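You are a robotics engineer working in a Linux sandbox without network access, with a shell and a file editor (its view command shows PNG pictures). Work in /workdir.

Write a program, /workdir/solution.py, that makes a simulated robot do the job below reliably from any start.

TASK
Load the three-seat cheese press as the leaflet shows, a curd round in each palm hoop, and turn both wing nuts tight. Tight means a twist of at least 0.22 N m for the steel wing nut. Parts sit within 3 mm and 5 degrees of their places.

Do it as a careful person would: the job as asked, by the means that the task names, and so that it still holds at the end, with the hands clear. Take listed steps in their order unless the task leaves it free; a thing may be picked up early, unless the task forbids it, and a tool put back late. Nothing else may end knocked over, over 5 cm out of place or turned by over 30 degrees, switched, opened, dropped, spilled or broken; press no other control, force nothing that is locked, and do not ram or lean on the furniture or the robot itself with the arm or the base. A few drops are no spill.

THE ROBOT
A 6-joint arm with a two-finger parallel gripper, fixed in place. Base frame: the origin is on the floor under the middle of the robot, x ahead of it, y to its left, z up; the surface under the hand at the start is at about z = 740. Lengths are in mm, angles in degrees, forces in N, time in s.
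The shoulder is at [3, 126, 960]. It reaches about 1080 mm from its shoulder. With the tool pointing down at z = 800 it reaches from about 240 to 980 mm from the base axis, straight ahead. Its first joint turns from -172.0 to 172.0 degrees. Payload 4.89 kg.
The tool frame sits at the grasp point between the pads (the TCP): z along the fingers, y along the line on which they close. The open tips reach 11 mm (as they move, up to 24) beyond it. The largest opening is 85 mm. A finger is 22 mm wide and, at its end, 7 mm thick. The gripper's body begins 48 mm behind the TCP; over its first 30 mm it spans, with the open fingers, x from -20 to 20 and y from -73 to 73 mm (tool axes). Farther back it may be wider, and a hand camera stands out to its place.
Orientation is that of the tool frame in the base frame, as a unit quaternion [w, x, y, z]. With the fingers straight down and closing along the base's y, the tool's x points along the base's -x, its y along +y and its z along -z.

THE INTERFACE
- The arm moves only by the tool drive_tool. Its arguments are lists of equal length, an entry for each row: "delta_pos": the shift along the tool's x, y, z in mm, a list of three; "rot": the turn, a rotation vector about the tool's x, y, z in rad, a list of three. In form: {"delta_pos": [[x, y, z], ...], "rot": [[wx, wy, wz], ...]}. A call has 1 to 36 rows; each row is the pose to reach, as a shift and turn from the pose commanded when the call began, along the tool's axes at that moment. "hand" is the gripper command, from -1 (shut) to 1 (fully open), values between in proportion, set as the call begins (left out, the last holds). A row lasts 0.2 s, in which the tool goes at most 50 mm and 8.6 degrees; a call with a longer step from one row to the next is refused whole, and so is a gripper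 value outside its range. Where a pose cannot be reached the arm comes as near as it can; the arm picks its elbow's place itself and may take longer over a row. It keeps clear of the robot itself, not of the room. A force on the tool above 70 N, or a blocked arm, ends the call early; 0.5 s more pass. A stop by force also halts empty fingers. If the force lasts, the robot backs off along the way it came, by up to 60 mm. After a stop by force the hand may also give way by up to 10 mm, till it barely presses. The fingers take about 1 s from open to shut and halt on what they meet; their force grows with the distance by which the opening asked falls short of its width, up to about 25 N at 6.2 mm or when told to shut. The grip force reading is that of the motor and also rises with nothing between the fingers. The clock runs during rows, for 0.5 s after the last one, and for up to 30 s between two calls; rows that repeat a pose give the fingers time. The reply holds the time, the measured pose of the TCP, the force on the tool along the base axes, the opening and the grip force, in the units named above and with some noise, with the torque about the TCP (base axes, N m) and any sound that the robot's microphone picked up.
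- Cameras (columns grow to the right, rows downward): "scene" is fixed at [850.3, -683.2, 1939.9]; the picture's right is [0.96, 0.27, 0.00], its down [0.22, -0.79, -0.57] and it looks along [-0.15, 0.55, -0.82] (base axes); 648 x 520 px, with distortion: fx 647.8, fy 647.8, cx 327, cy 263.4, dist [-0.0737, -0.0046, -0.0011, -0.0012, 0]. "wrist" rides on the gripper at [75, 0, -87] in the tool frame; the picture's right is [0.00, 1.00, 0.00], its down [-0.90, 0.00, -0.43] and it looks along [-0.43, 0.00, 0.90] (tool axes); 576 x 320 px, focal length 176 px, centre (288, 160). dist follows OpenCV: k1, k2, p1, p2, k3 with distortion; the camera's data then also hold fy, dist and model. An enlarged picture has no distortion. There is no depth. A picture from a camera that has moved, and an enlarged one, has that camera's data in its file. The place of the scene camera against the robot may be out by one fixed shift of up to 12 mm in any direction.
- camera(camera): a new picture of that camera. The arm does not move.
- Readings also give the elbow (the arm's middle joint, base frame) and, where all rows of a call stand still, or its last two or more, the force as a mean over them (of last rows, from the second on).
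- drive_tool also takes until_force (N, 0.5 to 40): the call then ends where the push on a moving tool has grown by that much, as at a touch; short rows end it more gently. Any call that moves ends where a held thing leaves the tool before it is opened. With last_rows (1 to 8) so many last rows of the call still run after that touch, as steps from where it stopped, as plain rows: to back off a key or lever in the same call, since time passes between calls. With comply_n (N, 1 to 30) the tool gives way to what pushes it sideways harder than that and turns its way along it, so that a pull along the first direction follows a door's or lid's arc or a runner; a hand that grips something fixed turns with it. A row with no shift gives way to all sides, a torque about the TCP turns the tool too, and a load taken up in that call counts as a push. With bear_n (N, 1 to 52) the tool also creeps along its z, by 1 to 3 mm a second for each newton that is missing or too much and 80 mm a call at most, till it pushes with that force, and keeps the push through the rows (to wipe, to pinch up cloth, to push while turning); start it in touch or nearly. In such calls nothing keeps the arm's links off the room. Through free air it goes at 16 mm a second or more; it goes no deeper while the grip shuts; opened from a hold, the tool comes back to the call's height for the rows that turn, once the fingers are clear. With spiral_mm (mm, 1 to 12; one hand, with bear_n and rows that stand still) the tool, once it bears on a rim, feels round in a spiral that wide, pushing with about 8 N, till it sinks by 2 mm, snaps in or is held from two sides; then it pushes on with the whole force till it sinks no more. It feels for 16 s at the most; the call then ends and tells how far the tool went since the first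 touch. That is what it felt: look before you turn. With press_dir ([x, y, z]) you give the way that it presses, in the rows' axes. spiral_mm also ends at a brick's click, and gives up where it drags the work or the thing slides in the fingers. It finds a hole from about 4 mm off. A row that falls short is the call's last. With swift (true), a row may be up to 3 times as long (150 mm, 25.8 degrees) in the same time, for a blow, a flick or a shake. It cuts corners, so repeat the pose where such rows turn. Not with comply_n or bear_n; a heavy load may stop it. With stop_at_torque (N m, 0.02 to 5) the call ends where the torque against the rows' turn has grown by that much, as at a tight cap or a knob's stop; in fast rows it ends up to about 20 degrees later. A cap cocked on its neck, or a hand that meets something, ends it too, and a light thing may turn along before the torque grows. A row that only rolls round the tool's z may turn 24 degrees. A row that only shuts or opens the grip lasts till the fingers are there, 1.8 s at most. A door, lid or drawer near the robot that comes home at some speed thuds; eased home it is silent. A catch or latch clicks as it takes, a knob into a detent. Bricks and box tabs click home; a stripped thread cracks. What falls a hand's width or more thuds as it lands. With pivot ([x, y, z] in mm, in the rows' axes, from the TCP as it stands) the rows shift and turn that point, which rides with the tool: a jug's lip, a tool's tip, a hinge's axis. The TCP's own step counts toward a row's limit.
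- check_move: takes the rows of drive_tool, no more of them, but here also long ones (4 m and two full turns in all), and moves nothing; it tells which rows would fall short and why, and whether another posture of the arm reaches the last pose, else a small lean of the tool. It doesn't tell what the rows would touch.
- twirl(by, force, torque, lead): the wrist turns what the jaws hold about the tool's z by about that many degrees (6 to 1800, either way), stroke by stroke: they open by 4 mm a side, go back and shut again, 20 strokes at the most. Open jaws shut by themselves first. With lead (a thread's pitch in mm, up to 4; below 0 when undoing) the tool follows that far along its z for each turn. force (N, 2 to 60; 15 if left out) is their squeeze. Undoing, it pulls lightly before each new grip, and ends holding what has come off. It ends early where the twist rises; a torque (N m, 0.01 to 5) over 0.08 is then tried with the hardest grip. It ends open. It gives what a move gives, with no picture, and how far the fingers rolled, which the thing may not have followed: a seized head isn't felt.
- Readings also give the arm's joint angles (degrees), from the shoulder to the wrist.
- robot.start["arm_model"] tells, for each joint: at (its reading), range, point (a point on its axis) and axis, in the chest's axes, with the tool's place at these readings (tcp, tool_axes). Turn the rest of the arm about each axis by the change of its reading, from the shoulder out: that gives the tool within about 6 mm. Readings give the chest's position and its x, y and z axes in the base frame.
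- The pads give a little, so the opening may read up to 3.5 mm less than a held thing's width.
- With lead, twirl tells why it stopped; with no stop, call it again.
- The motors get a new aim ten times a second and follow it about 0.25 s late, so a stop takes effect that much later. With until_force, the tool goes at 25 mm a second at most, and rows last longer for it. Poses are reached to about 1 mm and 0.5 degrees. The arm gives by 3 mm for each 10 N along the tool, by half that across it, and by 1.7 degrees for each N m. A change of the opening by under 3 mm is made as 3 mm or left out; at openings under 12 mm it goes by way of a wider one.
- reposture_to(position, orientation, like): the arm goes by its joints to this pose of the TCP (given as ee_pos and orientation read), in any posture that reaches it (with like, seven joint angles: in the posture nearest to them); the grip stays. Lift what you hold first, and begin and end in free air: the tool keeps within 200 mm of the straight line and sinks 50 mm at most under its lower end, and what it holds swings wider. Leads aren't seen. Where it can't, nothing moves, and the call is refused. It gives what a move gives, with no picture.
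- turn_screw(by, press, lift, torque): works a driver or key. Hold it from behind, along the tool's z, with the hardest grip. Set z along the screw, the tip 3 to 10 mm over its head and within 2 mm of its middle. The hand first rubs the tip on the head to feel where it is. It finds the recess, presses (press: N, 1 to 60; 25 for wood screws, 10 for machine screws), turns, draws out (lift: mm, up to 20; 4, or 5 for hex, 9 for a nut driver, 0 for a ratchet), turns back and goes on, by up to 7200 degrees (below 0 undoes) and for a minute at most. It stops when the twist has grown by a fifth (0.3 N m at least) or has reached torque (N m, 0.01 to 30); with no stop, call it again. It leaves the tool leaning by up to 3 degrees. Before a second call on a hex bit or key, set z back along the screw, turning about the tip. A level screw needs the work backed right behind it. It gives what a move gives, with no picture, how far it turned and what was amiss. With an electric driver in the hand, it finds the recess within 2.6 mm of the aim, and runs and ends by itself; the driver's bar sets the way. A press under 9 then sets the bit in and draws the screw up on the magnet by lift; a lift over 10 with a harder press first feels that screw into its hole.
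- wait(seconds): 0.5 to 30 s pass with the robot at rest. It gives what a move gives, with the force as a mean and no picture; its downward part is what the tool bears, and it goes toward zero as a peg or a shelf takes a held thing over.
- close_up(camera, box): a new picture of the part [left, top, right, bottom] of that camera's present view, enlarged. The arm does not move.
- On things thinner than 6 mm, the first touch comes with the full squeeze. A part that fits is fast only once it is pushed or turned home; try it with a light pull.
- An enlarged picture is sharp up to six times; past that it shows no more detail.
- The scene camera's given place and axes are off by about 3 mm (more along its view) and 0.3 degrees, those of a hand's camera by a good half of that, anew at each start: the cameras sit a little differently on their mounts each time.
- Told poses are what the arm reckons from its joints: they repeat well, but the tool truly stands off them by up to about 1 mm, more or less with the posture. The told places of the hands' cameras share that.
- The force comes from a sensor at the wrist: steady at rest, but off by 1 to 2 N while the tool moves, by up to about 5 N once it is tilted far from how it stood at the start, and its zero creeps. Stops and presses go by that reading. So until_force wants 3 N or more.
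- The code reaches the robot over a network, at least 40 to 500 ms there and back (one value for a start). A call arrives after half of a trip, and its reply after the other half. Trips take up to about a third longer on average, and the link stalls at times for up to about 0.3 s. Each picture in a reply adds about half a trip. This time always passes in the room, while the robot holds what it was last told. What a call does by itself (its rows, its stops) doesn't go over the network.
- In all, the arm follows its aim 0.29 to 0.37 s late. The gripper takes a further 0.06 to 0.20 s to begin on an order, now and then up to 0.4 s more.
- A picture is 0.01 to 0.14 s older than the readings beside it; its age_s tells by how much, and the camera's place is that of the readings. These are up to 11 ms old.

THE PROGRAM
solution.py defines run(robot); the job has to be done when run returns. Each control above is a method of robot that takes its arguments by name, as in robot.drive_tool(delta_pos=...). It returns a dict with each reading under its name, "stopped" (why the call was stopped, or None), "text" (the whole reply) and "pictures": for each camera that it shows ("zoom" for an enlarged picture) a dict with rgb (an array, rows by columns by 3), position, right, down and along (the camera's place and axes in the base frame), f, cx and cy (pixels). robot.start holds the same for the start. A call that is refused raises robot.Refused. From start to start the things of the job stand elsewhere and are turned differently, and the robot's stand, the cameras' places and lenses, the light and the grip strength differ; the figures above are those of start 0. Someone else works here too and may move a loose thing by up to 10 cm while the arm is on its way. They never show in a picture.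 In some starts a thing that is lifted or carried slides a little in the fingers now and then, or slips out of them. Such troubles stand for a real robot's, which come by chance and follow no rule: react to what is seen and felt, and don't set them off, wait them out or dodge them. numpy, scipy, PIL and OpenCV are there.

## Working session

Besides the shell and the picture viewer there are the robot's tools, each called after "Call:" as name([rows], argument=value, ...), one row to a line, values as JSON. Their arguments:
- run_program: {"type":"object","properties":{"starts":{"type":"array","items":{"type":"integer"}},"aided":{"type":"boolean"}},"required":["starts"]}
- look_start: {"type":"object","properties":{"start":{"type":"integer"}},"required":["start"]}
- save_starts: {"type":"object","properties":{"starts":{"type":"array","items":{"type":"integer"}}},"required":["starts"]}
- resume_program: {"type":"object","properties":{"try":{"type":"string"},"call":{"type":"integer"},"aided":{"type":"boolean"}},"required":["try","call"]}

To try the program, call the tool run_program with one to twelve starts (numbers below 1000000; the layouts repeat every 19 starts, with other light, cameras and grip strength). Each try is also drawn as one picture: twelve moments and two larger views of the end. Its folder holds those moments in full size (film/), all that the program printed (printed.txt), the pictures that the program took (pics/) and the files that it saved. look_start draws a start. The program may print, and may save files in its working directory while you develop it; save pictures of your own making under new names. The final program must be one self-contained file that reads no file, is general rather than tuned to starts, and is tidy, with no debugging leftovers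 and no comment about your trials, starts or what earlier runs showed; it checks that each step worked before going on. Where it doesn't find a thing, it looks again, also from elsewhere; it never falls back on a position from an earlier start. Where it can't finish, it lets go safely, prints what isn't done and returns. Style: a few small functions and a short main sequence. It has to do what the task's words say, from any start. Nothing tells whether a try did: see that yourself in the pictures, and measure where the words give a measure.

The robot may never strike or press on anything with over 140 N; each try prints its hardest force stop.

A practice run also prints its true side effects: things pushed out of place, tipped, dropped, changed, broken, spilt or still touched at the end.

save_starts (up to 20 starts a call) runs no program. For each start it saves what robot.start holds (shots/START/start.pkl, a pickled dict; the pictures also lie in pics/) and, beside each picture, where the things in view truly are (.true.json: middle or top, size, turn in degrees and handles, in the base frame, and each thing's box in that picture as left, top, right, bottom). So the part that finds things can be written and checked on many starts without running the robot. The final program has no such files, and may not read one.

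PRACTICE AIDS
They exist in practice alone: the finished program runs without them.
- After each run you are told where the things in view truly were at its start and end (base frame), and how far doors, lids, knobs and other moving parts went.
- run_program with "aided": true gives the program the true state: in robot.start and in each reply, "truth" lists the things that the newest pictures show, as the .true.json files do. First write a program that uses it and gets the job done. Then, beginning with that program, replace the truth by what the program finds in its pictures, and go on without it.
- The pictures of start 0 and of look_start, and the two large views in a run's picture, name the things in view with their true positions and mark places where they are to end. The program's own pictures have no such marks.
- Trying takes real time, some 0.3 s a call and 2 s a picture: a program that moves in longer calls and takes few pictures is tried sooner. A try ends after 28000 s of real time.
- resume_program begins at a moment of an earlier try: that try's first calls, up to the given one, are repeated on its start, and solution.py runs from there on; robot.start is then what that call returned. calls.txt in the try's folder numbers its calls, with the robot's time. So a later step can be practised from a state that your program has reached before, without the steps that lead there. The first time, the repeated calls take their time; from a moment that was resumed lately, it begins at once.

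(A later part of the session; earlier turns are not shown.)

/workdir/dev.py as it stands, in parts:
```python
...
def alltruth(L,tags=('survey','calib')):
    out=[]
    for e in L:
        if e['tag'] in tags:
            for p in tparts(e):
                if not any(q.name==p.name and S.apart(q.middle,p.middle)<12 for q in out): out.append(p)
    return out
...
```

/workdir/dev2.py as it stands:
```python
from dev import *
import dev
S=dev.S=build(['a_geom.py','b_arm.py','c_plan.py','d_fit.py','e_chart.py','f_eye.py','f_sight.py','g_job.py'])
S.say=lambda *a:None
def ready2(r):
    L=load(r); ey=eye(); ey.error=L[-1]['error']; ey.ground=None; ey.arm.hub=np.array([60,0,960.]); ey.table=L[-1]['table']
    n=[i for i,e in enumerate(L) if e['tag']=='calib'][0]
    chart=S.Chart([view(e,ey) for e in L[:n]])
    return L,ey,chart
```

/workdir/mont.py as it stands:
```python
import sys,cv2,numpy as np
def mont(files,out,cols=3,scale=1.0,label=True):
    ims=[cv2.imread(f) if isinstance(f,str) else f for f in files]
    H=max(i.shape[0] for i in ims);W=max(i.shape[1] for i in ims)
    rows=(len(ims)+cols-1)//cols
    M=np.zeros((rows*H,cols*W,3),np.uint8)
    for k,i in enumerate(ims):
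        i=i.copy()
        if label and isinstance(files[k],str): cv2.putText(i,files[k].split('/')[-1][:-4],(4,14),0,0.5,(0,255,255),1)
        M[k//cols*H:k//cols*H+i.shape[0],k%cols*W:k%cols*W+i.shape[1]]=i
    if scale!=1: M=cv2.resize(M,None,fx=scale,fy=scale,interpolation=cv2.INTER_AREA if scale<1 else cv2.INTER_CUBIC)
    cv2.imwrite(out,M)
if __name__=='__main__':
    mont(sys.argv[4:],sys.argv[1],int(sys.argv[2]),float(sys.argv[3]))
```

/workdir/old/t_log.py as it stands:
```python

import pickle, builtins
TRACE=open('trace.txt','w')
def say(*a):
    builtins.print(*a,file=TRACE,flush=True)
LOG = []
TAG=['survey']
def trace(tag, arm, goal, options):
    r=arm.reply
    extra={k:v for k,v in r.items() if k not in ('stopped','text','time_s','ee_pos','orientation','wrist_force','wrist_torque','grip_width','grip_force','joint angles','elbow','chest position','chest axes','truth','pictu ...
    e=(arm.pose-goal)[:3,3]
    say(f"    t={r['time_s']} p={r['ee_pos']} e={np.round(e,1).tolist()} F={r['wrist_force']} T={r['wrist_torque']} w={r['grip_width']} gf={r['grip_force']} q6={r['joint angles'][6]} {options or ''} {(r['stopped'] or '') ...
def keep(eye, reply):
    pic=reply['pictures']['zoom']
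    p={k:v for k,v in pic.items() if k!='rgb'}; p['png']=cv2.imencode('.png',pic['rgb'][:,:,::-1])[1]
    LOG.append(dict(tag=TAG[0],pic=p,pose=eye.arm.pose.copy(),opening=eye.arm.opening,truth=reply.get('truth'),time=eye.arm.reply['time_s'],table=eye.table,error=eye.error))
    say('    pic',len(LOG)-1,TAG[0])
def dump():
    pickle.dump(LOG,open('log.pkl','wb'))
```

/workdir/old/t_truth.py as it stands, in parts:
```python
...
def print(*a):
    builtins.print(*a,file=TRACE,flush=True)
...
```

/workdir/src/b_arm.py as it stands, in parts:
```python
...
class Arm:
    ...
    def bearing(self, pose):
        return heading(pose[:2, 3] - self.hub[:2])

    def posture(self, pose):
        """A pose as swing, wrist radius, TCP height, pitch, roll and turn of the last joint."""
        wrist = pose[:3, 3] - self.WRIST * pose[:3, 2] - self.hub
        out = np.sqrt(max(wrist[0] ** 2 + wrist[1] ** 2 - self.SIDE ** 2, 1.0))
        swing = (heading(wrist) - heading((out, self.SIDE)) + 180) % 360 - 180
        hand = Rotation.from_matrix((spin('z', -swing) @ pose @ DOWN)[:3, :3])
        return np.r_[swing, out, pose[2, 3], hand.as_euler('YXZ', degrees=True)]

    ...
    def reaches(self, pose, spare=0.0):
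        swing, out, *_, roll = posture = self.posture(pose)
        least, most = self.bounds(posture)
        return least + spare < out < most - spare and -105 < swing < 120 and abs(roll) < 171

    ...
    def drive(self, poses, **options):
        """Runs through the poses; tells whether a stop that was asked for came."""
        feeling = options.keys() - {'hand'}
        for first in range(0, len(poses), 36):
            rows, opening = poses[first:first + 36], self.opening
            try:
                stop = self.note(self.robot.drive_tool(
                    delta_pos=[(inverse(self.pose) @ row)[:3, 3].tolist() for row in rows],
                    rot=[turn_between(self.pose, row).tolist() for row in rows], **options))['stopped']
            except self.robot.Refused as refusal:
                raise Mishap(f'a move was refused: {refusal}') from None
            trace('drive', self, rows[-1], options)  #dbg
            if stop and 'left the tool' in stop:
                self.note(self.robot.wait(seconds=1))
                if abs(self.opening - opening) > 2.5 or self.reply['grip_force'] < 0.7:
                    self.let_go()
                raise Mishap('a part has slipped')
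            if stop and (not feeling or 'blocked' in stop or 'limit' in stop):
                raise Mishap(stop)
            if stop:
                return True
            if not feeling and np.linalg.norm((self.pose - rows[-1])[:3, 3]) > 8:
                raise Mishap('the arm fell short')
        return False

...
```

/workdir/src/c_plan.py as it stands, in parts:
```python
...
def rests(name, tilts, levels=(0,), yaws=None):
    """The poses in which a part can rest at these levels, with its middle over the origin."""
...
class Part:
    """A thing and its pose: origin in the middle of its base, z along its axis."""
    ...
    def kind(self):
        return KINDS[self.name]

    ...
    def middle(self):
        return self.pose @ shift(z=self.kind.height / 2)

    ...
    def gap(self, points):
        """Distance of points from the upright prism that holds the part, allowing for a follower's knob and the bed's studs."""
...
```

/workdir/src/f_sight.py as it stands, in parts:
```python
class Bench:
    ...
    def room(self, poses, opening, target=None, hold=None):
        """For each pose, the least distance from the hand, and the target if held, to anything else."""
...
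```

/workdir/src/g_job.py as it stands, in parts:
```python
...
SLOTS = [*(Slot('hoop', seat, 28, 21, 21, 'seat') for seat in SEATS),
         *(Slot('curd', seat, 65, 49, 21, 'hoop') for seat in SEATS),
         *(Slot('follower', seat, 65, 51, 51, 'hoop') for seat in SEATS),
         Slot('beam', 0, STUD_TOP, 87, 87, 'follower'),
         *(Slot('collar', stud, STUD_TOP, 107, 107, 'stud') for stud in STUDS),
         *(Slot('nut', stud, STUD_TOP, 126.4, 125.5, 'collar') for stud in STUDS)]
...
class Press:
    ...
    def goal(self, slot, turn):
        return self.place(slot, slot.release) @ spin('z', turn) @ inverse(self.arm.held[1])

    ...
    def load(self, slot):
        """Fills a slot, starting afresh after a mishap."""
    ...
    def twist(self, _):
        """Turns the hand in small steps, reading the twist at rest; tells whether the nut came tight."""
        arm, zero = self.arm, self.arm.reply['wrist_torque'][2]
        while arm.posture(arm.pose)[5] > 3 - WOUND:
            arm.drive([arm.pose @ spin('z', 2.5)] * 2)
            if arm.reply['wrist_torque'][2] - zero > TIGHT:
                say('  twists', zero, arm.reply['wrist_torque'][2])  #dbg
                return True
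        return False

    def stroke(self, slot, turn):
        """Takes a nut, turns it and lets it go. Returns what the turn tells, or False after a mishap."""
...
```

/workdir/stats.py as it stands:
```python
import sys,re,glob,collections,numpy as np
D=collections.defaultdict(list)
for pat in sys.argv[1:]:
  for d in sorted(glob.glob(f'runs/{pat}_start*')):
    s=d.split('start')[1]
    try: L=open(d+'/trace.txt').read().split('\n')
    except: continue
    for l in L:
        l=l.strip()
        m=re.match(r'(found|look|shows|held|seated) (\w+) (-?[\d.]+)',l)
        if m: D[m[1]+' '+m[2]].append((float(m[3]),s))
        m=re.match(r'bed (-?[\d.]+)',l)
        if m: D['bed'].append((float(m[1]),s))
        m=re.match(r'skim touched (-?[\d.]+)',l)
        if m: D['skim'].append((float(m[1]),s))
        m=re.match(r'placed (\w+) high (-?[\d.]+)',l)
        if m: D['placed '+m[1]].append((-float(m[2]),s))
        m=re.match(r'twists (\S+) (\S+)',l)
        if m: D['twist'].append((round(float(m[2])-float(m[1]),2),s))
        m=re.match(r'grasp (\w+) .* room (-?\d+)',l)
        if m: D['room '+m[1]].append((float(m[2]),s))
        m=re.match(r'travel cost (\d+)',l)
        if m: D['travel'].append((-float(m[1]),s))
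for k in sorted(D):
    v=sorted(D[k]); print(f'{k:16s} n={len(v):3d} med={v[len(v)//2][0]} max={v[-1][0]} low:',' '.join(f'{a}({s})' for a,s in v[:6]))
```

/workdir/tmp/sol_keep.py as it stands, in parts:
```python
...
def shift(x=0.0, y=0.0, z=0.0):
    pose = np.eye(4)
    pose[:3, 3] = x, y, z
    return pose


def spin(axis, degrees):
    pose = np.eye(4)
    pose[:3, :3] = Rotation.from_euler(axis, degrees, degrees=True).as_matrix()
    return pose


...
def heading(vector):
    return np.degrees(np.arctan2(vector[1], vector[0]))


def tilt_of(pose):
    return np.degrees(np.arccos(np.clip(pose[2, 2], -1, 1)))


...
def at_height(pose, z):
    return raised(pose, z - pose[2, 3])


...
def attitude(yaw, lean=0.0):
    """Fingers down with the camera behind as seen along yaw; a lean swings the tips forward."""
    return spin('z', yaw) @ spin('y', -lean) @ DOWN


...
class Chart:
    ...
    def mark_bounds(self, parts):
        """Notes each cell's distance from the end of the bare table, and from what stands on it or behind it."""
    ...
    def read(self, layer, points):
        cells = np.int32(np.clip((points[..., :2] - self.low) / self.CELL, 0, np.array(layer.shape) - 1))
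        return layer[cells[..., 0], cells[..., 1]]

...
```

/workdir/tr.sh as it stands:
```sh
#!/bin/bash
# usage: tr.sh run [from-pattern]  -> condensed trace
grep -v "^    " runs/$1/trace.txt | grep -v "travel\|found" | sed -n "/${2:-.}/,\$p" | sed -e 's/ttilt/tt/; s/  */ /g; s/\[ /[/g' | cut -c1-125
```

View /workdir/runs/032_start35/film.png

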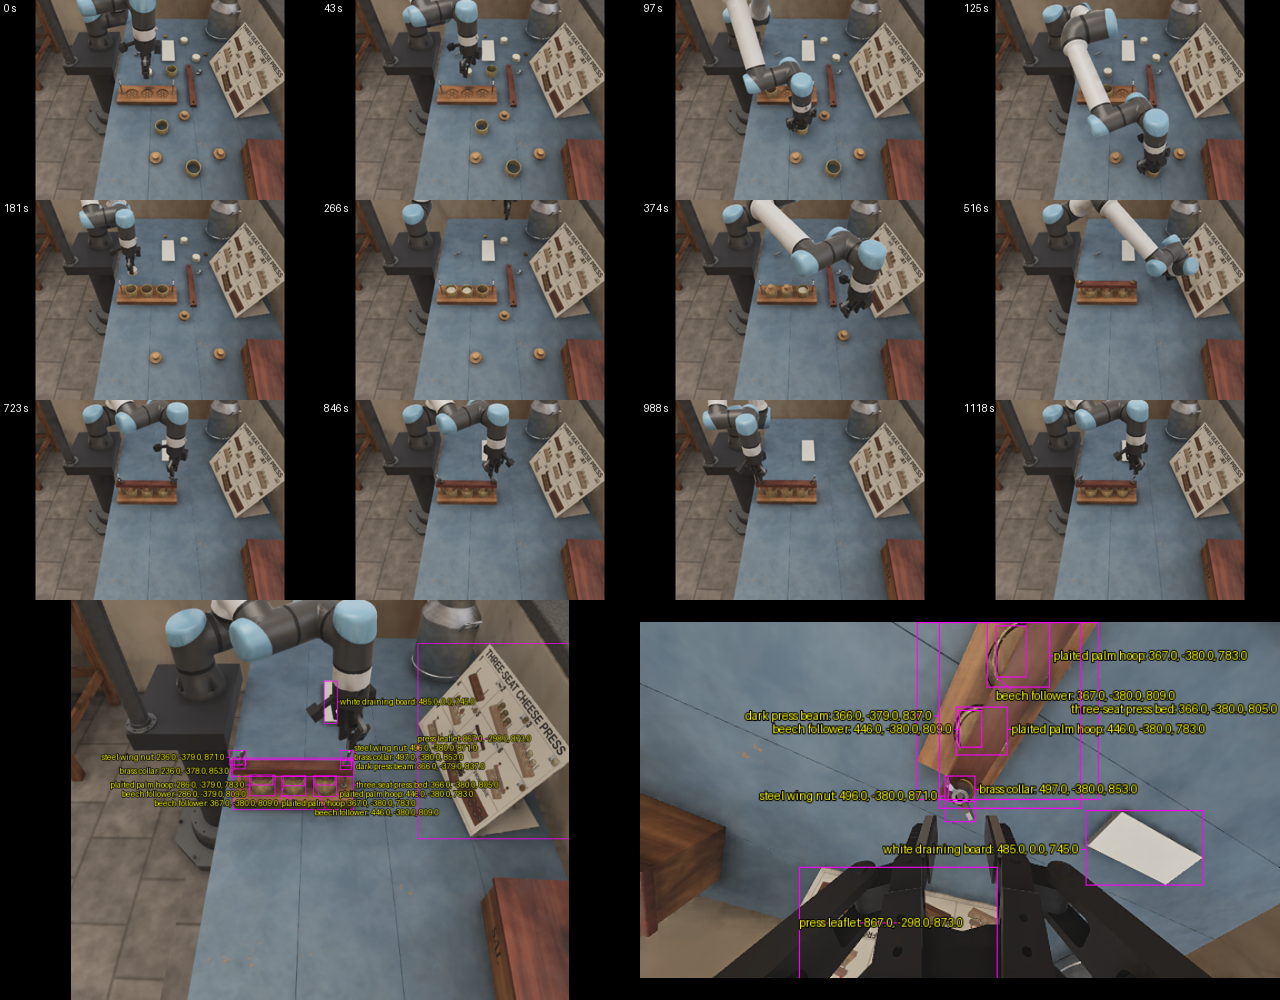

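```bash
cd /workdir && python stats.py 032 | cut -c1-220; grep -h "twists" runs/032_*/trace.txt | awk '{printf "%.2f ", $3-$2}'; echo; grep "grasp beam" runs/032_start27/trace.txt runs/032_start46/trace.txt
```

```text
bed              n=171 med=0.82 max=0.9 low: 0.59(30) 0.67(35) 0.68(29) 0.68(30) 0.68(32) 0.68(34)
found beam       n= 12 med=0.82 max=0.86 low: 0.78(27) 0.79(33) 0.8(46) 0.82(22) 0.82(28) 0.82(30)
found bed        n= 12 med=0.81 max=0.86 low: 0.76(33) 0.78(28) 0.79(30) 0.8(31) 0.81(22) 0.81(27)
found board      n= 12 med=0.89 max=0.93 low: 0.81(32) 0.82(22) 0.82(28) 0.86(35) 0.87(29) 0.88(36)
found collar     n= 26 med=0.8 max=0.84 low: 0.75(28) 0.78(27) 0.78(31) 0.78(32) 0.78(34) 0.79(22)
found curd       n= 38 med=0.91 max=0.94 low: 0.54(34) 0.6(32) 0.63(22) 0.68(29) 0.72(28) 0.86(32)
found follower   n= 37 med=0.81 max=0.85 low: 0.76(32) 0.76(46) 0.77(22) 0.77(28) 0.77(30) 0.78(32)
found hoop       n= 38 med=0.77 max=0.82 low: 0.68(28) 0.71(34) 0.72(32) 0.73(30) 0.73(32) 0.73(34)
found nut        n= 24 med=0.68 max=0.76 low: 0.55(32) 0.55(35) 0.61(31) 0.64(30) 0.65(22) 0.65(29)
held collar      n= 24 med=0.87 max=0.91 low: 0.83(29) 0.83(29) 0.84(28) 0.84(32) 0.85(31) 0.85(35)
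held curd        n= 36 med=0.96 max=0.98 low: 0.92(36) 0.94(22) 0.94(29) 0.94(33) 0.95(27) 0.95(29)
held follower    n= 36 med=0.85 max=0.89 low: 0.72(27) 0.75(46) 0.77(46) 0.78(46) 0.8(27) 0.81(32)
held hoop        n= 36 med=0.68 max=0.8 low: 0.54(22) 0.62(29) 0.63(29) 0.64(30) 0.64(33) 0.65(29)
look beam        n= 13 med=0.77 max=0.8 low: 0.76(30) 0.76(33) 0.76(33) 0.77(22) 0.77(27) 0.77(29)
look collar      n= 31 med=0.81 max=0.86 low: 0.05(36) 0.06(46) 0.78(28) 0.78(28) 0.78(30) 0.79(29)
look curd        n= 43 med=0.99 max=1.02 low: 0.02(35) 0.11(36) 0.78(29) 0.82(28) 0.82(32) 0.82(34)
look follower    n= 44 med=0.88 max=0.9 low: 0.03(32) 0.85(32) 0.86(28) 0.86(32) 0.86(33) 0.86(34)
look hoop        n= 52 med=0.7 max=0.82 low: 0.06(33) 0.2(33) 0.49(33) 0.64(33) 0.65(27) 0.65(33)
look nut         n= 53 med=0.75 max=0.94 low: 0.54(34) 0.55(32) 0.55(32) 0.57(33) 0.59(28) 0.59(34)
placed beam      n= 12 med=0.1 max=1.0 low: -9.9(35) -0.5(36) -0.2(28) -0.1(33) -0.0(22) 0.1(30)
placed collar    n= 24 med=0.7 max=1.9 low: -0.3(29) -0.3(30) 0.0(35) 0.1(29) 0.2(34) 0.2(35)
placed curd      n= 36 med=0.0 max=0.7 low: -1.0(27) -0.9(30) -0.7(35) -0.7(46) -0.6(31) -0.6(36)
placed follower  n= 36 med=0.5 max=1.5 low: -0.6(35) -0.2(32) -0.2(36) -0.1(30) 0.0(22) -0.0(27)
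placed hoop      n= 36 med=0.0 max=2.4 low: -0.8(31) -0.5(29) -0.5(36) -0.4(22) -0.4(35) -0.3(29)
placed nut       n= 24 med=-0.1 max=0.7 low: -2.2(35) -1.9(31) -1.7(30) -1.7(34) -1.3(33) -0.4(32)
room beam        n= 26 med=20.0 max=56.0 low: 2.0(27) 2.0(27) 2.0(46) 3.0(46) 5.0(32) 5.0(32)
room collar      n= 60 med=31.0 max=64.0 low: 10.0(27) 10.0(27) 10.0(29) 10.0(30) 10.0(46) 10.0(46)
room curd        n= 84 med=31.0 max=58.0 low: 10.0(46) 10.0(46) 12.0(27) 13.0(27) 15.0(22) 15.0(22)
room follower    n= 87 med=55.0 max=55.0 low: 12.0(34) 12.0(34) 15.0(34) 16.0(34) 16.0(36) 16.0(36)
room hoop        n=101 med=42.0 max=46.0 low: 10.0(32) 13.0(36) 13.0(36) 19.0(33) 22.0(33) 22.0(33)
room nut         n=106 med=37.0 max=63.0 low: 3.0(33) 5.0(33) 7.0(34) 8.0(32) 8.0(32) 8.0(33)
seated beam      n= 12 med=0.67 max=0.69 low: 0.61(28) 0.62(30) 0.63(35) 0.64(27) 0.66(22) 0.67(32)
seated collar    n= 24 med=0.82 max=0.85 low: 0.71(31) 0.72(31) 0.75(36) 0.76(22) 0.78(34) 0.78(36)
seated face      n= 37 med=0.99 max=1.04 low: 0.9(29) 0.92(35) 0.93(27) 0.93(34) 0.94(27) 0.94(31)
seated follower  n= 36 med=0.76 max=0.82 low: 0.7(36) 0.71(28) 0.71(31) 0.73(29) 0.73(32) 0.73(33)
seated hoop      n= 36 med=0.65 max=0.7 low: 0.58(27) 0.61(31) 0.61(35) 0.61(35) 0.62(22) 0.62(28)
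seated nut       n=223 med=0.76 max=0.88 low: 0.57(35) 0.6(22) 0.61(27) 0.62(33) 0.65(27) 0.65(29)
shows collar     n= 24 med=0.65 max=0.8 low: 0.0(34) 0.15(36) 0.45(22) 0.48(31) 0.54(33) 0.55(46)
shows follower   n= 12 med=0.61 max=0.69 low: 0.55(35) 0.56(34) 0.57(22) 0.57(46) 0.61(27) 0.61(31)
shows hoop       n= 72 med=0.68 max=0.77 low: 0.57(46) 0.61(34) 0.62(29) 0.62(29) 0.62(34) 0.62(46)
shows seat       n= 36 med=0.59 max=0.69 low: 0.54(32) 0.54(35) 0.55(28) 0.55(28) 0.55(30) 0.56(32)
shows stud       n= 24 med=0.6 max=0.76 low: 0.41(33) 0.46(46) 0.47(28) 0.48(31) 0.49(34) 0.49(35)
skim             n= 27 med=-1.6 max=-0.6 low: -2.6(22) -2.1(29) -2.0(22) -2.0(29) -2.0(35) -1.9(22)
travel           n=905 med=-0.0 max=-0.0 low: -24.0(22) -24.0(29) -24.0(32) -24.0(32) -24.0(32) -24.0(34)
twist            n= 24 med=0.54 max=0.9 low: 0.46(22) 0.46(22) 0.46(29) 0.46(31) 0.46(32) 0.47(29)
0.46 0.46 0.87 0.58 0.61 0.83 0.47 0.46 0.80 0.89 0.48 0.46 0.46 0.47 0.81 0.50 0.63 0.77 0.90 0.70 0.49 0.51 0.54 0.47 
runs/032_start27/trace.txt:  grasp beam [250. 607. 768.] merit 1.0 room 2 slant 0 roll -61 opening 40
runs/032_start27/trace.txt:  grasp beam [251. 607. 768.] merit 1.5 room 2 slant 0 roll -60 opening 40
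runs/032_start46/trace.txt:  grasp beam [250. 607. 768.] merit 1.1 room 3 slant 0 roll -61 opening 40
runs/032_start46/trace.txt:  grasp beam [250. 607. 768.] merit 1.5 room 2 slant 0 roll -60 opening 40
```

```bash
cd /workdir && grep -n -A16 "grasp beam" runs/032_start35/trace.txt | tail -22 | cut -c1-230; echo; ./tr.sh 032_start33 "grasp hoop" | head -60; grep -h -i "crack\|thud\|click" runs/032_*/trace.txt | cut -c1-20,150-300 | head
```

```text
328:  grasp beam [ 604. -299.  768.] merit 8.6 room 43 slant 0 roll -49 opening 48
329-  travel cost 0 height 205
330-    t=402.8 p=[604.3, -299.5, 943.6] e=[0.5, -0.7, -1.4] F=[1.1, 0.1, -0.9] T=[-0.02, 0.14, 0.02] w=48.1 gf=0.0 q6=49.2 {'hand': 0.12941176470588234}  
331-    pic 62 far beam
332-  look beam 0.8 [ 604.1 -299.7  740. ] tilt 0 moved 0.9 ERR [-0.9  0.3  0. ] ttilt 0 dyaw 0
333:  grasp beam [ 604. -300.  768.] merit 9.6 room 43 slant 0 roll -49 opening 48
334-  travel cost 0 height 204
335-    t=405.5 p=[604.2, -299.7, 813.5] e=[0.1, -0.0, 0.4] F=[0.9, -0.7, -0.1] T=[0.09, 0.11, 0.04] w=48.1 gf=0.1 q6=48.5 {'hand': 0.12941176470588234}  
336-    t=410.1 p=[604.3, -300.2, 767.9] e=[0.2, -0.5, -0.2] F=[0.8, 0.0, -0.4] T=[0.01, 0.1, 0.02] w=48.1 gf=0.0 q6=49.2 {'until_force': 4.0}  
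337-    t=411.8 p=[604.3, -300.2, 768.0] e=[0.0, 0.0, 0.0] F=[0.4, 0.1, -0.5] T=[0.03, 0.06, 0.03] w=31.8 gf=41.7 q6=49.2   
338-  travel cost 10 height 86
339-    t=417.7 p=[366.4, -282.4, 908.4] e=[-0.8, -0.5, -0.9] F=[0.8, -0.4, -2.3] T=[0.07, 0.1, 0.0] w=31.8 gf=41.5 q6=-61.5   
340-    pic 63 under follower
341-  shows follower 0.55
342-    t=419.6 p=[367.0, -382.6, 910.1] e=[-0.1, -0.7, 0.8] F=[1.0, 0.2, -2.1] T=[-0.02, 0.15, 0.01] w=31.8 gf=42.1 q6=-67.3   
343-    t=423.8 p=[367.6, -381.8, 864.9] e=[0.5, 0.1, 12.9] F=[1.2, -0.7, -2.5] T=[0.03, 0.07, 0.09] w=31.8 gf=42.1 q6=-66.8 {'until_force': 4.0} stopped in row 18: the force on the tool changed by as much as was ask 
344-  placed beam high 9.9
345-    t=425.4 p=[367.3, -381.0, 865.7] e=[0.0, 0.0, 0.0] F=[1.1, 0.1, -0.6] T=[-0.01, 0.16, 0.02] w=48.1 gf=0.1 q6=-66.7 47.8  
346-    t=426.5 p=[367.5, -380.9, 945.2] e=[0.2, 0.1, 0.2] F=[1.2, 0.0, -0.9] T=[0.01, 0.15, -0.01] w=48.1 gf=0.0 q6=-66.7   
347-    pic 64 over bed
348-  bed 0.82 [-0.7 -0.1] -0.05 ERR [-2.2  1.   0. ] ttilt 0 dyaw 0
349-    pic 65 done beam

 grasp hoop [479. 84. 782.] merit 8.8 room 40 slant 0 roll 7 opening 75
 look hoop 0.69 [480.3 84.4 740. ] tilt 0 moved 0.9 ERR [0.3 0.4 0. ] tt 0 dyaw 
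 grasp hoop [480. 84. 782.] merit 9.9 room 39 slant 0 roll 7 opening 75
 shows seat 0.56
 held hoop 0.68 [0.2 0.4 -0. ] 1.6 ERR [-0.1 0.8 0.2] tt 1 dyaw 
 placed hoop high -0.1
 bed 0.83 [-0.3 0.3] 0.06 ERR [0.5 -0.2 0. ] tt 0 dyaw 0
 seated hoop 0.62 [-1.2 1.3] 0.0 free [-1.7 1.5 2. ] 1.2 ERR [-1.7 1. 0. ] tt 0 dyaw 
 grasp hoop [973. 67. 782.] merit 1.4 room 19 slant 10 roll -11 opening 75
 look hoop 0.69 [972.1 63.8 740. ] tilt 0 moved 3.2 ERR [0.1 0.8 0. ] tt 0 dyaw 
 grasp hoop [971. 64. 782.] merit 2.3 room 27 slant 10 roll 5 opening 75
 aside [912. 34. 740.] tilt 0 merit 135
 MISHAP a part has slipped
 grasp hoop [912. 34. 802.] merit 9.9 room 46 slant 0 roll 7 opening 75
 look hoop 0.2 [865.3 38.4 769.6] tilt 90 moved 47.1 ERR [17.3 0.8 -0.4] tt 90 dyaw 
 search hoop [912. 34. 760.]
 grasp hoop [1019. -106. 782.] merit 1.1 room 37 slant 20 roll -1 opening 75
 look hoop 0.76 [1019.6 -108.3 740. ] tilt 0 moved 2.2 ERR [-0.4 1.7 0. ] tt 0 dyaw 
 grasp hoop [1018. -108. 782.] merit 1.5 room 37 slant 20 roll -1 opening 75
 aside [899. -109. 740.] tilt 0 merit 131
 grasp hoop [900. -109. 781.] merit 9.9 room 46 slant 0 roll 2 opening 75
 look hoop 0.65 [901.5 -109. 740. ] tilt 0 moved 1.4 ERR [1.5 1. 0. ] tt 0 dyaw 
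 grasp hoop [902. -109. 782.] merit 10.0 room 46 slant 0 roll 1 opening 75
 MISHAP a part has slipped
 grasp hoop [750. -65. 812.] merit 10.0 room 36 slant 0 roll 1 opening 75
 look hoop 0.06 [741.4 -74.3 769.6] tilt 90 moved 12.2 ERR [-71.9 -8.8 7.6] tt 0 dyaw 
 search hoop [750. -65. 771.]
 grasp hoop [830. -80. 782.] merit 9.5 room 24 slant 0 roll 1 opening 75
 look hoop 0.68 [829.3 -80. 740. ] tilt 0 moved 1.0 ERR [0.3 1. 0. ] tt 0 dyaw 
 grasp hoop [829. -80. 782.] merit 10.0 room 24 slant 0 roll 1 opening 75
 shows seat 0.6
 held hoop 0.64 [0.4 0.5 0.3] 0.8 ERR [0.2 0.4 0. ] tt 0 dyaw 
 placed hoop high 0.2
 bed 0.82 [0.3 -0.5] 0.01 ERR [0.7 0.4 0. ] tt 0 dyaw 0
 seated hoop 0.63 [1.3 -1.4] -0.0 free [0.1 -0.5 -1.3] 2.0 ERR [1. 0. 0.] tt 0 dyaw 
 grasp hoop [881. 39. 778.] merit -10.9 room 22 slant 80 roll 7 opening 75
 look hoop 0.82 [847.9 38.4 769.6] tilt 90 moved 0.2 ERR [-0.1 0.7 -0.4] tt 90 dyaw 
 grasp hoop [881. 39. 778.] merit -9.9 room 22 slant 80 roll 7 opening 75
 aside [878. 25. 756.] tilt 35 merit 130
 grasp hoop [878. 49. 791.] merit 8.9 room 26 slant 0 roll 85 opening 75
 look hoop 0.49 [880.8 9.4 740.5] tilt 2 moved 15.9 ERR [0.6 1.2 0.5] tt 180 dyaw 
 grasp hoop [881. 9. 782.] merit 9.4 room 42 slant 0 roll 9 opening 75
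 look hoop 0.64 [880.4 9.8 740. ] tilt 0 moved 0.5 ERR [0.4 0.8 0. ] tt 180 dyaw 
 grasp hoop [880. 10. 782.] merit 9.9 room 41 slant 0 roll 9 opening 75
 shows seat 0.56
 held hoop 0.65 [0.4 0.2 0.2] 1.6 ERR [0.1 0.5 -0.5] tt 179 dyaw 
 placed hoop high -0.1
 bed 0.84 [0.4 -0.5] -0.03 ERR [0.7 1.1 0. ] tt 0 dyaw 0
 seated hoop 0.65 [0.9 -0.9] 0.0 free [0.5 -0.4 -1.6] 2.0 ERR [0.6 0.3 0. ] tt 180 dyaw 
 grasp curd [638. 480. 779.] merit 8.7 room 18 slant 0 roll 1 opening 66
 look curd 0.98 [639.1 478.6 740. ] tilt 0 moved 1.6 ERR [0.1 0.6 0. ] tt 0 dyaw 
 grasp curd [639. 479. 779.] merit 10.0 room 18 slant 0 roll 1 opening 66
 shows hoop 0.71
 held curd 0.94 [0.4 0.6 1. ] 1.0 ERR [0.1 1.2 -0.7] tt 0 dyaw 
 placed curd high -0.2
 bed 0.83 [-0.4 0.8] 0.0 ERR [0.4 0.2 0. ] tt 0 dyaw 0
 seated face 0.99 [-0.5 0.1] 0.0 free [-0.6 0.2 0.3] 0.2 ERR [-0.1 1.2 0. ] tt 0 dyaw 
 grasp curd [304. 466. 779.] merit 7.8 room 19 slant 0 roll -3 opening 66
 look curd 0.99 [303.8 465.6 740. ] tilt 0 moved 0.6 ERR [-0.2 0.6 0. ] tt 0 dyaw 
 grasp curd [304. 466. 779.] merit 10.0 room 19 slant 0 roll -3 opening 66
    t=485.4 p=[717.9 left the tool; the commanded pose is  {'heard': 'thud'}
```

```bash
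cd /workdir && grep -n "pic .* far hoop\|look hoop" runs/032_start33/trace.txt | cut -c1-110 | tail -12; cat show.py
```

```text
110:    pic 20 far hoop
111:  look hoop 0.65 [ 901.5 -109.   740. ] tilt 0 moved 1.4 ERR [1.5 1.  0. ] ttilt 0 dyaw 
125:    pic 21 far hoop
126:  look hoop 0.06 [741.4 -74.3 769.6] tilt 90 moved 12.2 ERR [-71.9  -8.8   7.6] ttilt 0 dyaw 
138:    pic 24 far hoop
139:  look hoop 0.68 [829.3 -80.  740. ] tilt 0 moved 1.0 ERR [0.3 1.  0. ] ttilt 0 dyaw 
163:    pic 29 far hoop
164:  look hoop 0.82 [847.9  38.4 769.6] tilt 90 moved 0.2 ERR [-0.1  0.7 -0.4] ttilt 90 dyaw 
179:    pic 30 far hoop
180:  look hoop 0.49 [880.8   9.4 740.5] tilt 2 moved 15.9 ERR [0.6 1.2 0.5] ttilt 180 dyaw 
184:    pic 31 far hoop
185:  look hoop 0.64 [880.4   9.8 740. ] tilt 0 moved 0.5 ERR [0.4 0.8 0. ] ttilt 180 dyaw 
import sys; from ds import *; from mont import mont
L=load('runs/'+sys.argv[1]); ims=[]
for a in sys.argv[2:]:
    e=L[int(a)]; im=rgb(e)[:,:,::-1].copy(); cv2.putText(im,f"{a} {e['tag']}",(4,16),0,0.6,(0,255,255),2); ims.append(im)
mont(ims,'tmp/m.png',3 if len(ims)<10 else 4,1.0 if len(ims)<7 else 0.75)
```

```bash
cd /workdir && python show.py 032_start33 20 24 29 31 32 33
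```

```text
(no output)
```

View /workdir/tmp/m.png

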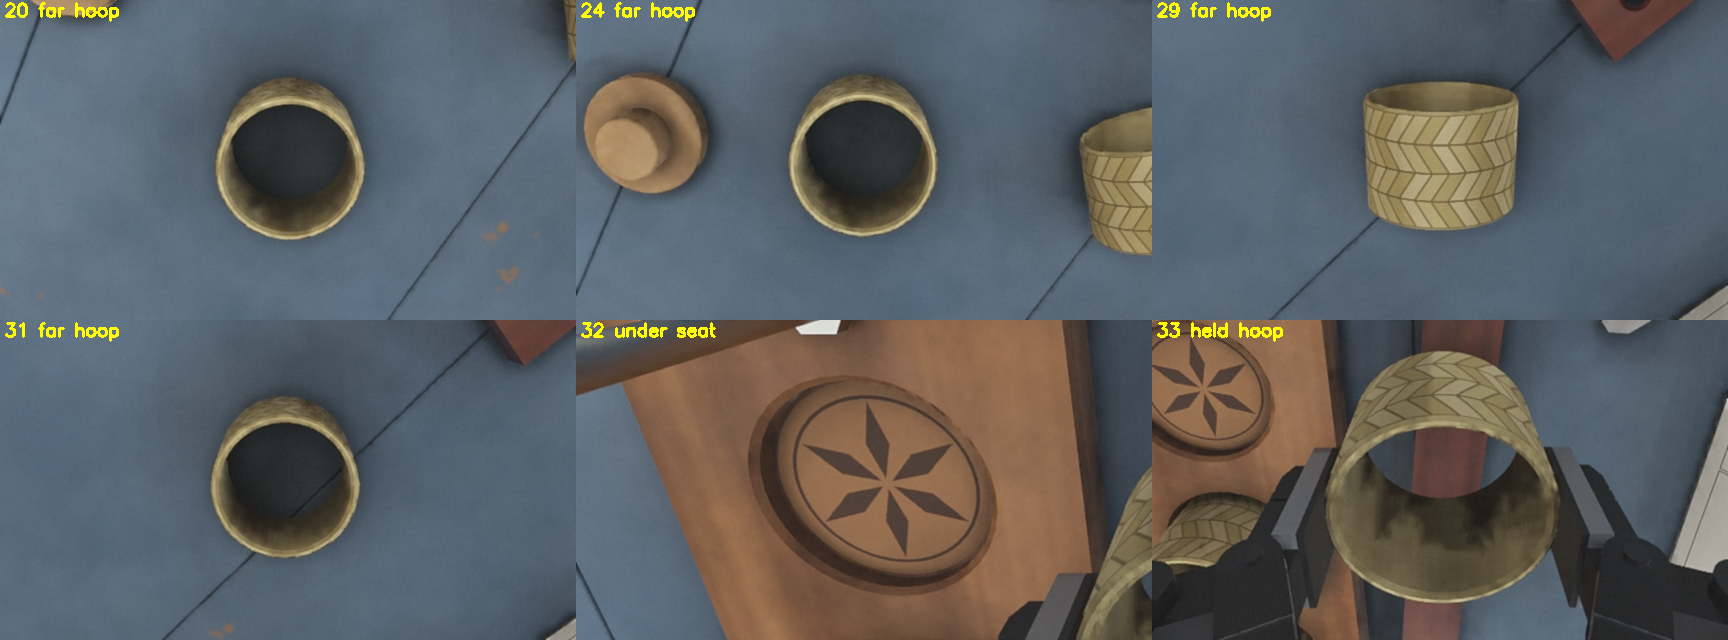

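```bash
cd /workdir && cat > t27.py <<'EOF'
from dev2 import *
import json,glob
NAMES={'bed':'bed','hoop':'hoop','curd':'curd','follower':'follower','beam':'beam','collar':'collar','nut':'nut','board':'board'}
def layout(k):
    things={}
    out=[]
    for s in (k,k+19,k+38):
        for f in glob.glob(f'shots/{s}/pics/*.true.json'):
            d=json.load(open(f))
            for t in (d if isinstance(d,list) else d['things']):
                n=[v for v in NAMES if v in t['name']]
                if not n: continue
                n=n[0]
                if any(p.name==n and np.hypot(*(p.middle[:2,3]-t['centre'][:2]))<12 for p in out): continue
                if n=='nut': pose=S.shift(*t['centre'][:2])@S.rests('nut',(103,),yaws=[t['yaw']])[0]
                else: pose=S.shift(*t['centre'][:2],t['foot_top_z'][0] if t['tilt']<5 else 742)@S.spin('z',t['yaw'])
                out.append(S.Part(n,pose))
    return out
if __name__=='__main__':
    rows=[]
    for k in range(19):
        P=layout(k)
        for i,a in enumerate(P):
            for b in P[:i]:
                fl=lambda p:np.c_[np.vstack([p.points,p.shell])[:,:2],np.full(len(p.points)+len(p.shell),741)]
                g=min(a.gap(fl(b)).min(),b.gap(fl(a)).min())
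                if g<32 and {a.name,b.name}!={'curd','board'}: rows.append((round(g),k,a.name,b.name))
        print(k,len(P),end='; ')
    print(); print(sorted(rows))
EOF
python t27.py
```

```text
0 16; 1 16; 2 16; 3 16; 4 16; 5 16; 6 15; 7 16; 8 16; 9 16; 10 15; 11 16; 12 16; 13 15; 14 16; 15 16; 16 15; 17 15; 18 16; 
[(16, 8, 'beam', 'bed'), (17, 3, 'board', 'bed'), (17, 4, 'board', 'bed'), (18, 14, 'beam', 'bed'), (19, 0, 'beam', 'hoop'), (19, 15, 'beam', 'bed'), (20, 7, 'board', 'bed'), (20, 13, 'beam', 'bed'), (20, 14, 'board', 'nut'), (21, 16, 'nut', 'beam'), (23, 12, 'board', 'bed'), (24, 15, 'nut', 'beam'), (25, 1, 'board', 'bed'), (25, 13, 'collar', 'beam'), (26, 5, 'nut', 'bed'), (26, 13, 'beam', 'hoop'), (26, 17, 'hoop', 'bed'), (26, 18, 'board', 'collar'), (28, 0, 'hoop', 'bed'), (28, 6, 'hoop', 'follower'), (28, 8, 'board', 'bed'), (28, 10, 'collar', 'beam'), (28, 11, 'nut', 'collar'), (29, 3, 'collar', 'curd'), (29, 5, 'beam', 'bed'), (29, 13, 'beam', 'curd'), (29, 15, 'follower', 'follower'), (30, 0, 'beam', 'bed'), (30, 2, 'nut', 'bed'), (30, 7, 'nut', 'collar'), (30, 7, 'nut', 'curd'), (30, 8, 'beam', 'hoop'), (30, 9, 'follower', 'bed'), (30, 10, 'nut', 'collar'), (31, 6, 'beam', 'curd'), (32, 3, 'beam', 'bed')]
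```

```bash
cd /workdir && cat dev.py | head -50; cat ds.py; ls -d runs/029_* runs/030_* runs/032_* runs/025_* runs/028_* | tr '\n' ' '; python - <<'EOF'
import pickle,glob
for s in range(19):
    d=pickle.load(open(f'/workdir/shots/{s}/start.pkl','rb'))
    import numpy as np
    print(s,np.round(np.add(d['chest position'],d['arm_model']['point'][0])),np.round(d['ee_pos']),end=' | ')
EOF
```

```text
import numpy as np, cv2, pickle, glob, time, builtins
from ds import load, rgb, pic
from mont import mont
np.set_printoptions(precision=2,suppress=True,linewidth=200)
import sys
def build(files):
    g={'__name__':'sol'}
    import types; m=types.ModuleType('sol'); sys.modules['sol']=m
    exec(compile(''.join(open('src/'+f).read() for f in files),'sol','exec'),m.__dict__); return m
S=build(['a_geom.py','b_arm.py','c_plan.py','d_fit.py','e_chart.py'])
MOUNT = S.shift(75, 0, -87) @ np.array([[0, -.9026, -.4305, 0], [1, 0, 0, 0], [0, -.4305, .9026, 0], [0, 0, 0, 1]])
class O: pass
def eye():
    e=O(); e.arm=O(); e.mount=MOUNT; e.error=np.eye(4); return e
def view(e,ey):
    ey.arm.opening=e['opening']; v=S.View(pic(e),ey); v.rgb=rgb(e); v.entry=e; return v
def tparts(e):
    out=[]
    for t in e['truth'] or []:
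        name=[k for k in S.KINDS if k in t['name']]
        if not name: continue
        name=name[0]; h={'bed':130}.get(name,S.KINDS[name].height); tilt=t['tilt']
        pose=S.shift(*t['centre'])@S.spin('z',t['yaw'])@S.spin('x',tilt if name=='nut' and tilt>45 else 0)@S.shift(z=-h/2)
        if tilt<3 and abs(pose[2,3]-740)<1: pose[2,3]=740
        p=S.Part(name,pose); p.tilt=tilt; out.append(p)
    return out
def draw(v,items,reach=1.2,up=2,marks=True):
    im=cv2.resize(v.rgb[:,:,::-1],None,fx=up,fy=up,interpolation=cv2.INTER_CUBIC)
    m=cv2.resize(v.open,None,fx=up,fy=up,interpolation=cv2.INTER_NEAREST); im[...,0]=np.where(m<.5,np.minimum(im[...,0].astype(int)+60,255),im[...,0])
    for name,pose in items:
        P,N,_=v.outline(name,pose,200,marks)
        for q in (v.project(S.moved(pose,P))+.5)*up-.5: cv2.circle(im,(int(round(q[0]*4)),int(round(q[1]*4))),4,(0,0,255),-1,cv2.LINE_AA,2)
    return im
def calibrated(L):
    ey=eye(); V=[view(e,ey) for e in L if e['tag']=='calib']
    bed=[p for p in tparts(V[0].entry) if p.name=='bed'][0]
    return ey,V,bed,S.calibrate(ey,V,bed.pose)
def vals(T): 
    from scipy.spatial.transform import Rotation
    return np.r_[T[:3,3],Rotation.from_matrix(T[:3,:3]).as_rotvec(degrees=True)]
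RUNS=['runs/011_start7']+[f'runs/013_start{n}' for n in range(6)]
SURV=[f'runs/016_start{n}' for n in (6,8,9,10,12,13,17,18,19,24,43,51)]
def alltruth(L,tags=('survey','calib')):
    out=[]
    for e in L:
        if e['tag'] in tags:
            for p in tparts(e):
                if not any(q.name==p.name and S.apart(q.middle,p.middle)<12 for q in out): out.append(p)
    return out
def ready(r):
import pickle,cv2,numpy as np,glob
def load(d):
    L=pickle.load(open(d+'/log.pkl','rb'))
    return L
def rgb(e): return cv2.imdecode(e['pic']['png'],1)[:,:,::-1].copy()
def pic(e): return dict(e['pic'],rgb=rgb(e))
runs/025_start2 runs/025_start3 runs/025_start4 runs/025_start5 runs/025_start6 runs/025_start8 runs/028_start7 runs/028_start8 runs/029_start10 runs/029_start11 runs/029_start12 runs/029_start13 runs/029_start14 runs/029_start15 runs/029_start16 runs/029_start17 runs/029_start18 runs/029_start4 runs/029_start8 runs/029_start9 runs/030_start20 runs/030_start21 runs/030_start22 runs/030_start23 runs/030_start25 runs/030_start27 runs/030_start38 runs/030_start45 runs/030_start46 runs/030_start62 runs/032_start22 runs/032_start27 runs/032_start28 runs/032_start29 runs/032_start30 runs/032_start31 runs/032_start32 runs/032_start33 runs/032_start34 runs/032_start35 runs/032_start36 runs/032_start46 0 [ 60.  -0. 960.] [ 420.  310. 1020.] | 1 [ 60.   0. 960.] [ 532. -144. 1057.] | 2 [ 60.  -0. 960.] [ 409.  425. 1075.] | 3 [ 60.  -0. 960.] [ 555.  193. 1055.] | 4 [ 60.  -0. 960.] [ 399.  336. 1020.] | 5 [ 60.   0. 960.] [ 472. -251. 1068.] | 6 [ 60.   0. 960.] [ 357. -462. 1086.] | 7 [ 60.   0. 960.] [ 456. -375. 1066.] | 8 [ 60.   0. 960.] [ 385.  204. 1000.] | 9 [ 60.   0. 960.] [ 557.  -10. 1089.] | 10 [ 60.  -0. 960.] [ 578.  267. 1049.] | 11 [ 60.   0. 960.] [ 347.  375.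 1044.] | 12 [ 60.   0. 960.] [ 394. -179. 1070.] | 13 [ 60.   0. 960.] [ 477. -415. 1020.] | 14 [ 60.   0. 960.] [ 609. -133. 1072.] | 15 [ 60.  -0. 960.] [516. 220. 995.] | 16 [ 60.   0. 960.] [ 571. -237. 1005.] | 17 [ 60.  -0. 960.] [ 353. -308. 1024.] | 18 [ 60.   0. 960.] [ 254.  439. 1082.] | 
```

```bash
cd /workdir && cat > sim.py <<'EOF'
from dev2 import *
import sys,copy,collections,builtins
from t27 import layout
S.trace=lambda *a:None; S.TAG=['']; S.print=lambda *a:None
EV=[]
class FArm(S.Arm):
    def __init__(s): s.hub=np.array([60,0,960.]); s.held=None; s.opening=85; s.reply={'grip_force':30,'wrist_torque':[0,0,0]}; s.want=17
    def drive(s,poses,**o):
        if 'hand' in o: s.opening=(o['hand']+1)*42.5
        bad=[p for p in poses if not s.reaches(p,-6)]
        if bad: EV.append(('short',s.step,np.round(s.posture(bad[0])).tolist()))
        if not (o.keys()-{'hand'}) and len(poses)>7:
            part,hold=s.held or (None,None)
            r=s.bench.room(poses[3:-4],s.opening,part,hold)
            if r.min()<3: EV.append(('route',s.step,round(r.min()),int(r.argmin())+3,len(poses),bool(part)))
        s.pose=poses[-1]; return False
    def lower(s,pose,slow,force=4): s.pose=S.at_height(pose,max(pose[2,3],min(slow))); return False
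    def grip(s,op): s.opening=op if op>s.opening else s.want
class FBench(S.Bench):
    def __init__(s,arm,chart,parts): s.arm,s.chart,s.parts=arm,chart,parts; arm.bench=s
    def look(s,part,reach):
        t=S.tilt_of(part.pose); rest=0 if t<40 else min(part.kind.tilts,key=lambda a:abs(a-t))
        if abs(t-rest)>1 and not getattr(part,'fixed',0):
            part.pose=S.shift(*part.middle[:2,3])@S.rests(part.name,(rest,),yaws=[S.heading(part.pose[:,0] if part.kind.half[0] or not rest else np.cross((0,0,1),part.pose[:3,2]))])[0]
        return True
    def shows(s,p): return True
    def look_in_hand(s): pass
    def look_at_bed(s,r): return True
    def seated(s,n,p): return p
class FHand(S.Hand):
    def skim(s,*a): pass
    def take(s,way,op):
        s.arm.want=way.width; r=s.bench.room([way.pose],op,way.part)[0]
        if r<1: EV.append(('grasp',way.part.name,round(r),round(way.slant),np.round(way.pose[:2,3]).tolist()))
        super().take(way,op); s.arm.want=17
class FPress(S.Press):
    def insert(s,slot,turn):
        r=s.bench.room([s.goal(slot,turn)],s.arm.opening+16,s.arm.held[0])[0]
        if r<1: EV.append(('goal',slot.name,round(r)))
        super().insert(slot,turn)
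def flat(p): q=np.vstack([p.points,p.shell]); return np.c_[q[:,:2],np.full(len(q),741)]
def scramble(P,chart,rng):
    edge=lambda p:chart.read(chart.bare,flat(p)).min()
    out=[]
    for p in sorted(P,key=lambda p:-p.kind.half[0]*(p.kind.half[1]>0)-p.kind.half[1]):
        big=p.kind.half[1]>0; need=min(edge(p),60)
        for k in range(3000):
            src=p if big else P[rng.integers(len(P))]
            xy=src.middle[:2,3]+rng.uniform(-1,1,2)*(70 if p.name=='bed' else 120)
            yaw=rng.uniform(0,360) if not big or p.name=='bed' and rng.random()<.5 else S.heading(p.pose[:,0])+rng.normal()*8
            q=S.Part(p.name,S.shift(*xy)@S.rests(p.name,p.kind.tilts[:1],yaws=[yaw])[0])
            r=np.hypot(xy[0]-60,xy[1])
            if 260<r<1030 and edge(q)>=need and all(min(o.gap(flat(q)).min(),q.gap(flat(o)).min())>15 for o in out): out.append(q); break
        else: return None
    return out
RUN={}
for r in sorted(glob.glob('runs/02[589]_*')+glob.glob('runs/03[02]_*')): RUN[int(r.split('start')[1])%19]=r
def setup(k):
    L,ey,chart=ready2(RUN[k]); P=alltruth(L); chart.mark_bounds(P); return L,chart,P
def trial(L,chart,P,seed):
    rng=np.random.default_rng(seed); Q=scramble(P,chart,rng)
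    if Q is None: return None
    arm=FArm(); arm.pose=[e for e in L if e['tag']=='calib'][-1]['pose']; arm.pose=S.shift(*Q[0].pose[:2,3],S.CRUISE)@S.attitude(arm.bearing(Q[0].pose)+120)
    b=FBench(arm,chart,Q); pr=FPress(b); pr.hand=FHand(b); EV.clear(); start=copy.deepcopy(Q)
    try:
        for slot in S.SLOTS: arm.step=slot.name; pr.load(slot)
        for slot in S.SLOTS[-2:]*2: arm.step='turn'; pr.stroke(slot,pr.run_down)
    except (S.Trouble,S.Mishap) as e: EV.append(('STOP',arm.step,str(e)))
    return start
if __name__=='__main__':
    for k in sorted(RUN)[int(sys.argv[1])::2]:
        L,chart,P=setup(k)
        for seed in range(int(sys.argv[2]),int(sys.argv[3])):
            t=time.time(); ok=trial(L,chart,P,seed*100+k)
            builtins.print(k,seed,'none' if ok is None else EV,flush=True)
EOF
export OMP_NUM_THREADS=1 OPENBLAS_NUM_THREADS=1; (timeout 550 python sim.py 0 0 3 > tmp/s0.txt 2>&1 & timeout 550 python sim.py 1 0 3 > tmp/s1.txt 2>&1; wait); cat tmp/s0.txt tmp/s1.txt | cut -c1-260
```

```text
0 0 []
0 1 []
0 2 []
2 0 []
2 1 []
2 2 []
4 0 []
4 1 []
4 2 []
6 0 []
6 1 []
6 2 []
8 0 none
8 1 none
8 2 []
10 0 []
10 1 []
10 2 []
12 0 []
12 1 []
12 2 [('STOP', 'nut', 'a nut is out of reach')]
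1 0 []
1 1 []
1 2 []
3 0 []
3 1 [('route', 'nut', -6, 15, 24, False), ('route', 'nut', -6, 3, 23, True)]
3 2 []
5 0 []
5 1 []
5 2 []
7 0 []
7 1 []
7 2 []
9 0 []
9 1 []
9 2 []
11 0 []
11 1 []
11 2 []
13 0 []
13 1 []
13 2 []
15 0 []
```

```bash
cd /workdir && sed -i "s/src=p if big else P\[rng.integers(len(P))\]/G=[o for o in P if (o.name in ('hoop','follower'))==(p.name in ('hoop','follower'))]; src=p if big else P[rng.integers(len(P))] if OLD else G[rng.integers(len(G))]/; s/^EV=\[\]/EV=[]; OLD=False/" sim.py && cat > t28.py <<'EOF'
import sim; from sim import *
sim.OLD=True
L,chart,P=setup(3)
S.say=lambda *a: builtins.print(*a) if 'nut' in str(a) or 'aside' in str(a) or ('travel' in a[0] and a[1]>100) else None
st=trial(L,chart,P,103); builtins.print(EV); builtins.print([(p.name,np.round(p.middle[:2,3]).tolist(),round(S.heading(p.pose[:,0]))) for p in st])
EOF
export OMP_NUM_THREADS=1 OPENBLAS_NUM_THREADS=1; python t28.py | cut -c1-900;  (nohup python sim.py 0 3 11 > tmp/s0.txt 2>&1 &) ; (nohup python sim.py 1 3 11 > tmp/s1.txt 2>&1 &)
```

```text
  aside [ 817. -294.  740.] tilt 0 merit 127
  grasp nut [345. 592. 765.] merit -12.7 room 3 slant 58 roll -9 opening 62
  grasp nut [345. 592. 765.] merit -10.5 room 3 slant 58 roll -9 opening 62
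  travel cost 831 height 205
  aside [351. 575. 742.] tilt 13 merit 132
  travel cost 830 height 59
  grasp nut [359. 580. 781.] merit 8.9 room 39 slant 0 roll 71 opening 20.5
  grasp nut [353. 577. 780.] merit 9.4 room 55 slant 0 roll 69 opening 20.5
  placed nut high 0.0
  grasp nut [503.  60. 764.] merit -18.5 room 18 slant 103 roll 74 opening 62
  grasp nut [503.  60. 764.] merit -17.3 room 18 slant 103 roll 74 opening 62
  aside [471.  32. 750.] tilt 103 merit 133
  grasp nut [458.  56. 765.] merit -4.3 room 17 slant 58 roll 114 opening 62
  grasp nut [458.  56. 765.] merit -4.3 room 17 slant 58 roll 114 opening 62
  aside [442.  60. 742.] tilt 13 merit 132
  grasp nut [438.  68. 781.] merit 9.2 room 53 slant 0 roll 34 opening 20.5
  grasp nut [441.  62. 780.] merit 9.7 room 57 slant 0 roll 41 opening 20.5
  placed nut high 0.0
[('route', 'nut', -6, 15, 24, False), ('route', 'nut', -6, 3, 23, True)]
[('bed', [571.0, 143.0], -50), ('beam', [783.0, 147.0], -47), ('board', [433.0, 416.0], -36), ('hoop', [967.0, -204.0], 91), ('curd', [337.0, 153.0], 26), ('follower', [729.0, -64.0], -137), ('hoop', [748.0, -133.0], -133), ('curd', [294.0, 370.0], -6), ('follower', [849.0, -96.0], 57), ('hoop', [310.0, 253.0], -71), ('curd', [628.0, -69.0], -53), ('follower', [932.0, 6.0], 54), ('collar', [870.0, -229.0], -116), ('collar', [538.0, 517.0], -165), ('nut', [500.0, 54.0], 155), ('nut', [333.0, 584.0], 126)]
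```

```bash
cd /workdir && cat build.py && python build.py final && awk 'length>124 {print FILENAME": "FNR": "length}' solution.py | wc -l && for f in src/[a-g]*.py; do awk -v f=$f 'length>120 && !/#dbg/ {print f":"FNR": "$0}' $f; done | cut -c5-; python -m pyflakes solution.py 2>&1 | head
```

```text
import sys,re
files=['a_geom','b_arm','c_plan','d_fit','e_chart','f_eye','f_sight','g_job']
src=''.join(open(f'/workdir/src/{f}.py').read() for f in files)
if 'final' in sys.argv:
    src=''.join(l for l in src.splitlines(True) if not l.rstrip().endswith('#dbg'))
else:
    src+=open('/workdir/src/t_log.py').read()
    for a in sys.argv[1:]:
        if a.endswith('.py'): src+=open(a).read()
open('/workdir/solution.py','w').write(src)
compile(src,'solution.py','exec'); print(len(src.splitlines()),'lines')
python3.13: No module named pyflakesTraceback (most recent call last):
  File "/workdir/build.py", line 11, in <module>
    compile(src,'solution.py','exec'); print(len(src.splitlines()),'lines')
    ~~~~~~~^^^^^^^^^^^^^^^^^^^^^^^^^^
  File "solution.py", line 1137
    raise Trouble('the hand does not come free')
IndentationError: expected an indented block after 'except' statement on line 1136
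```

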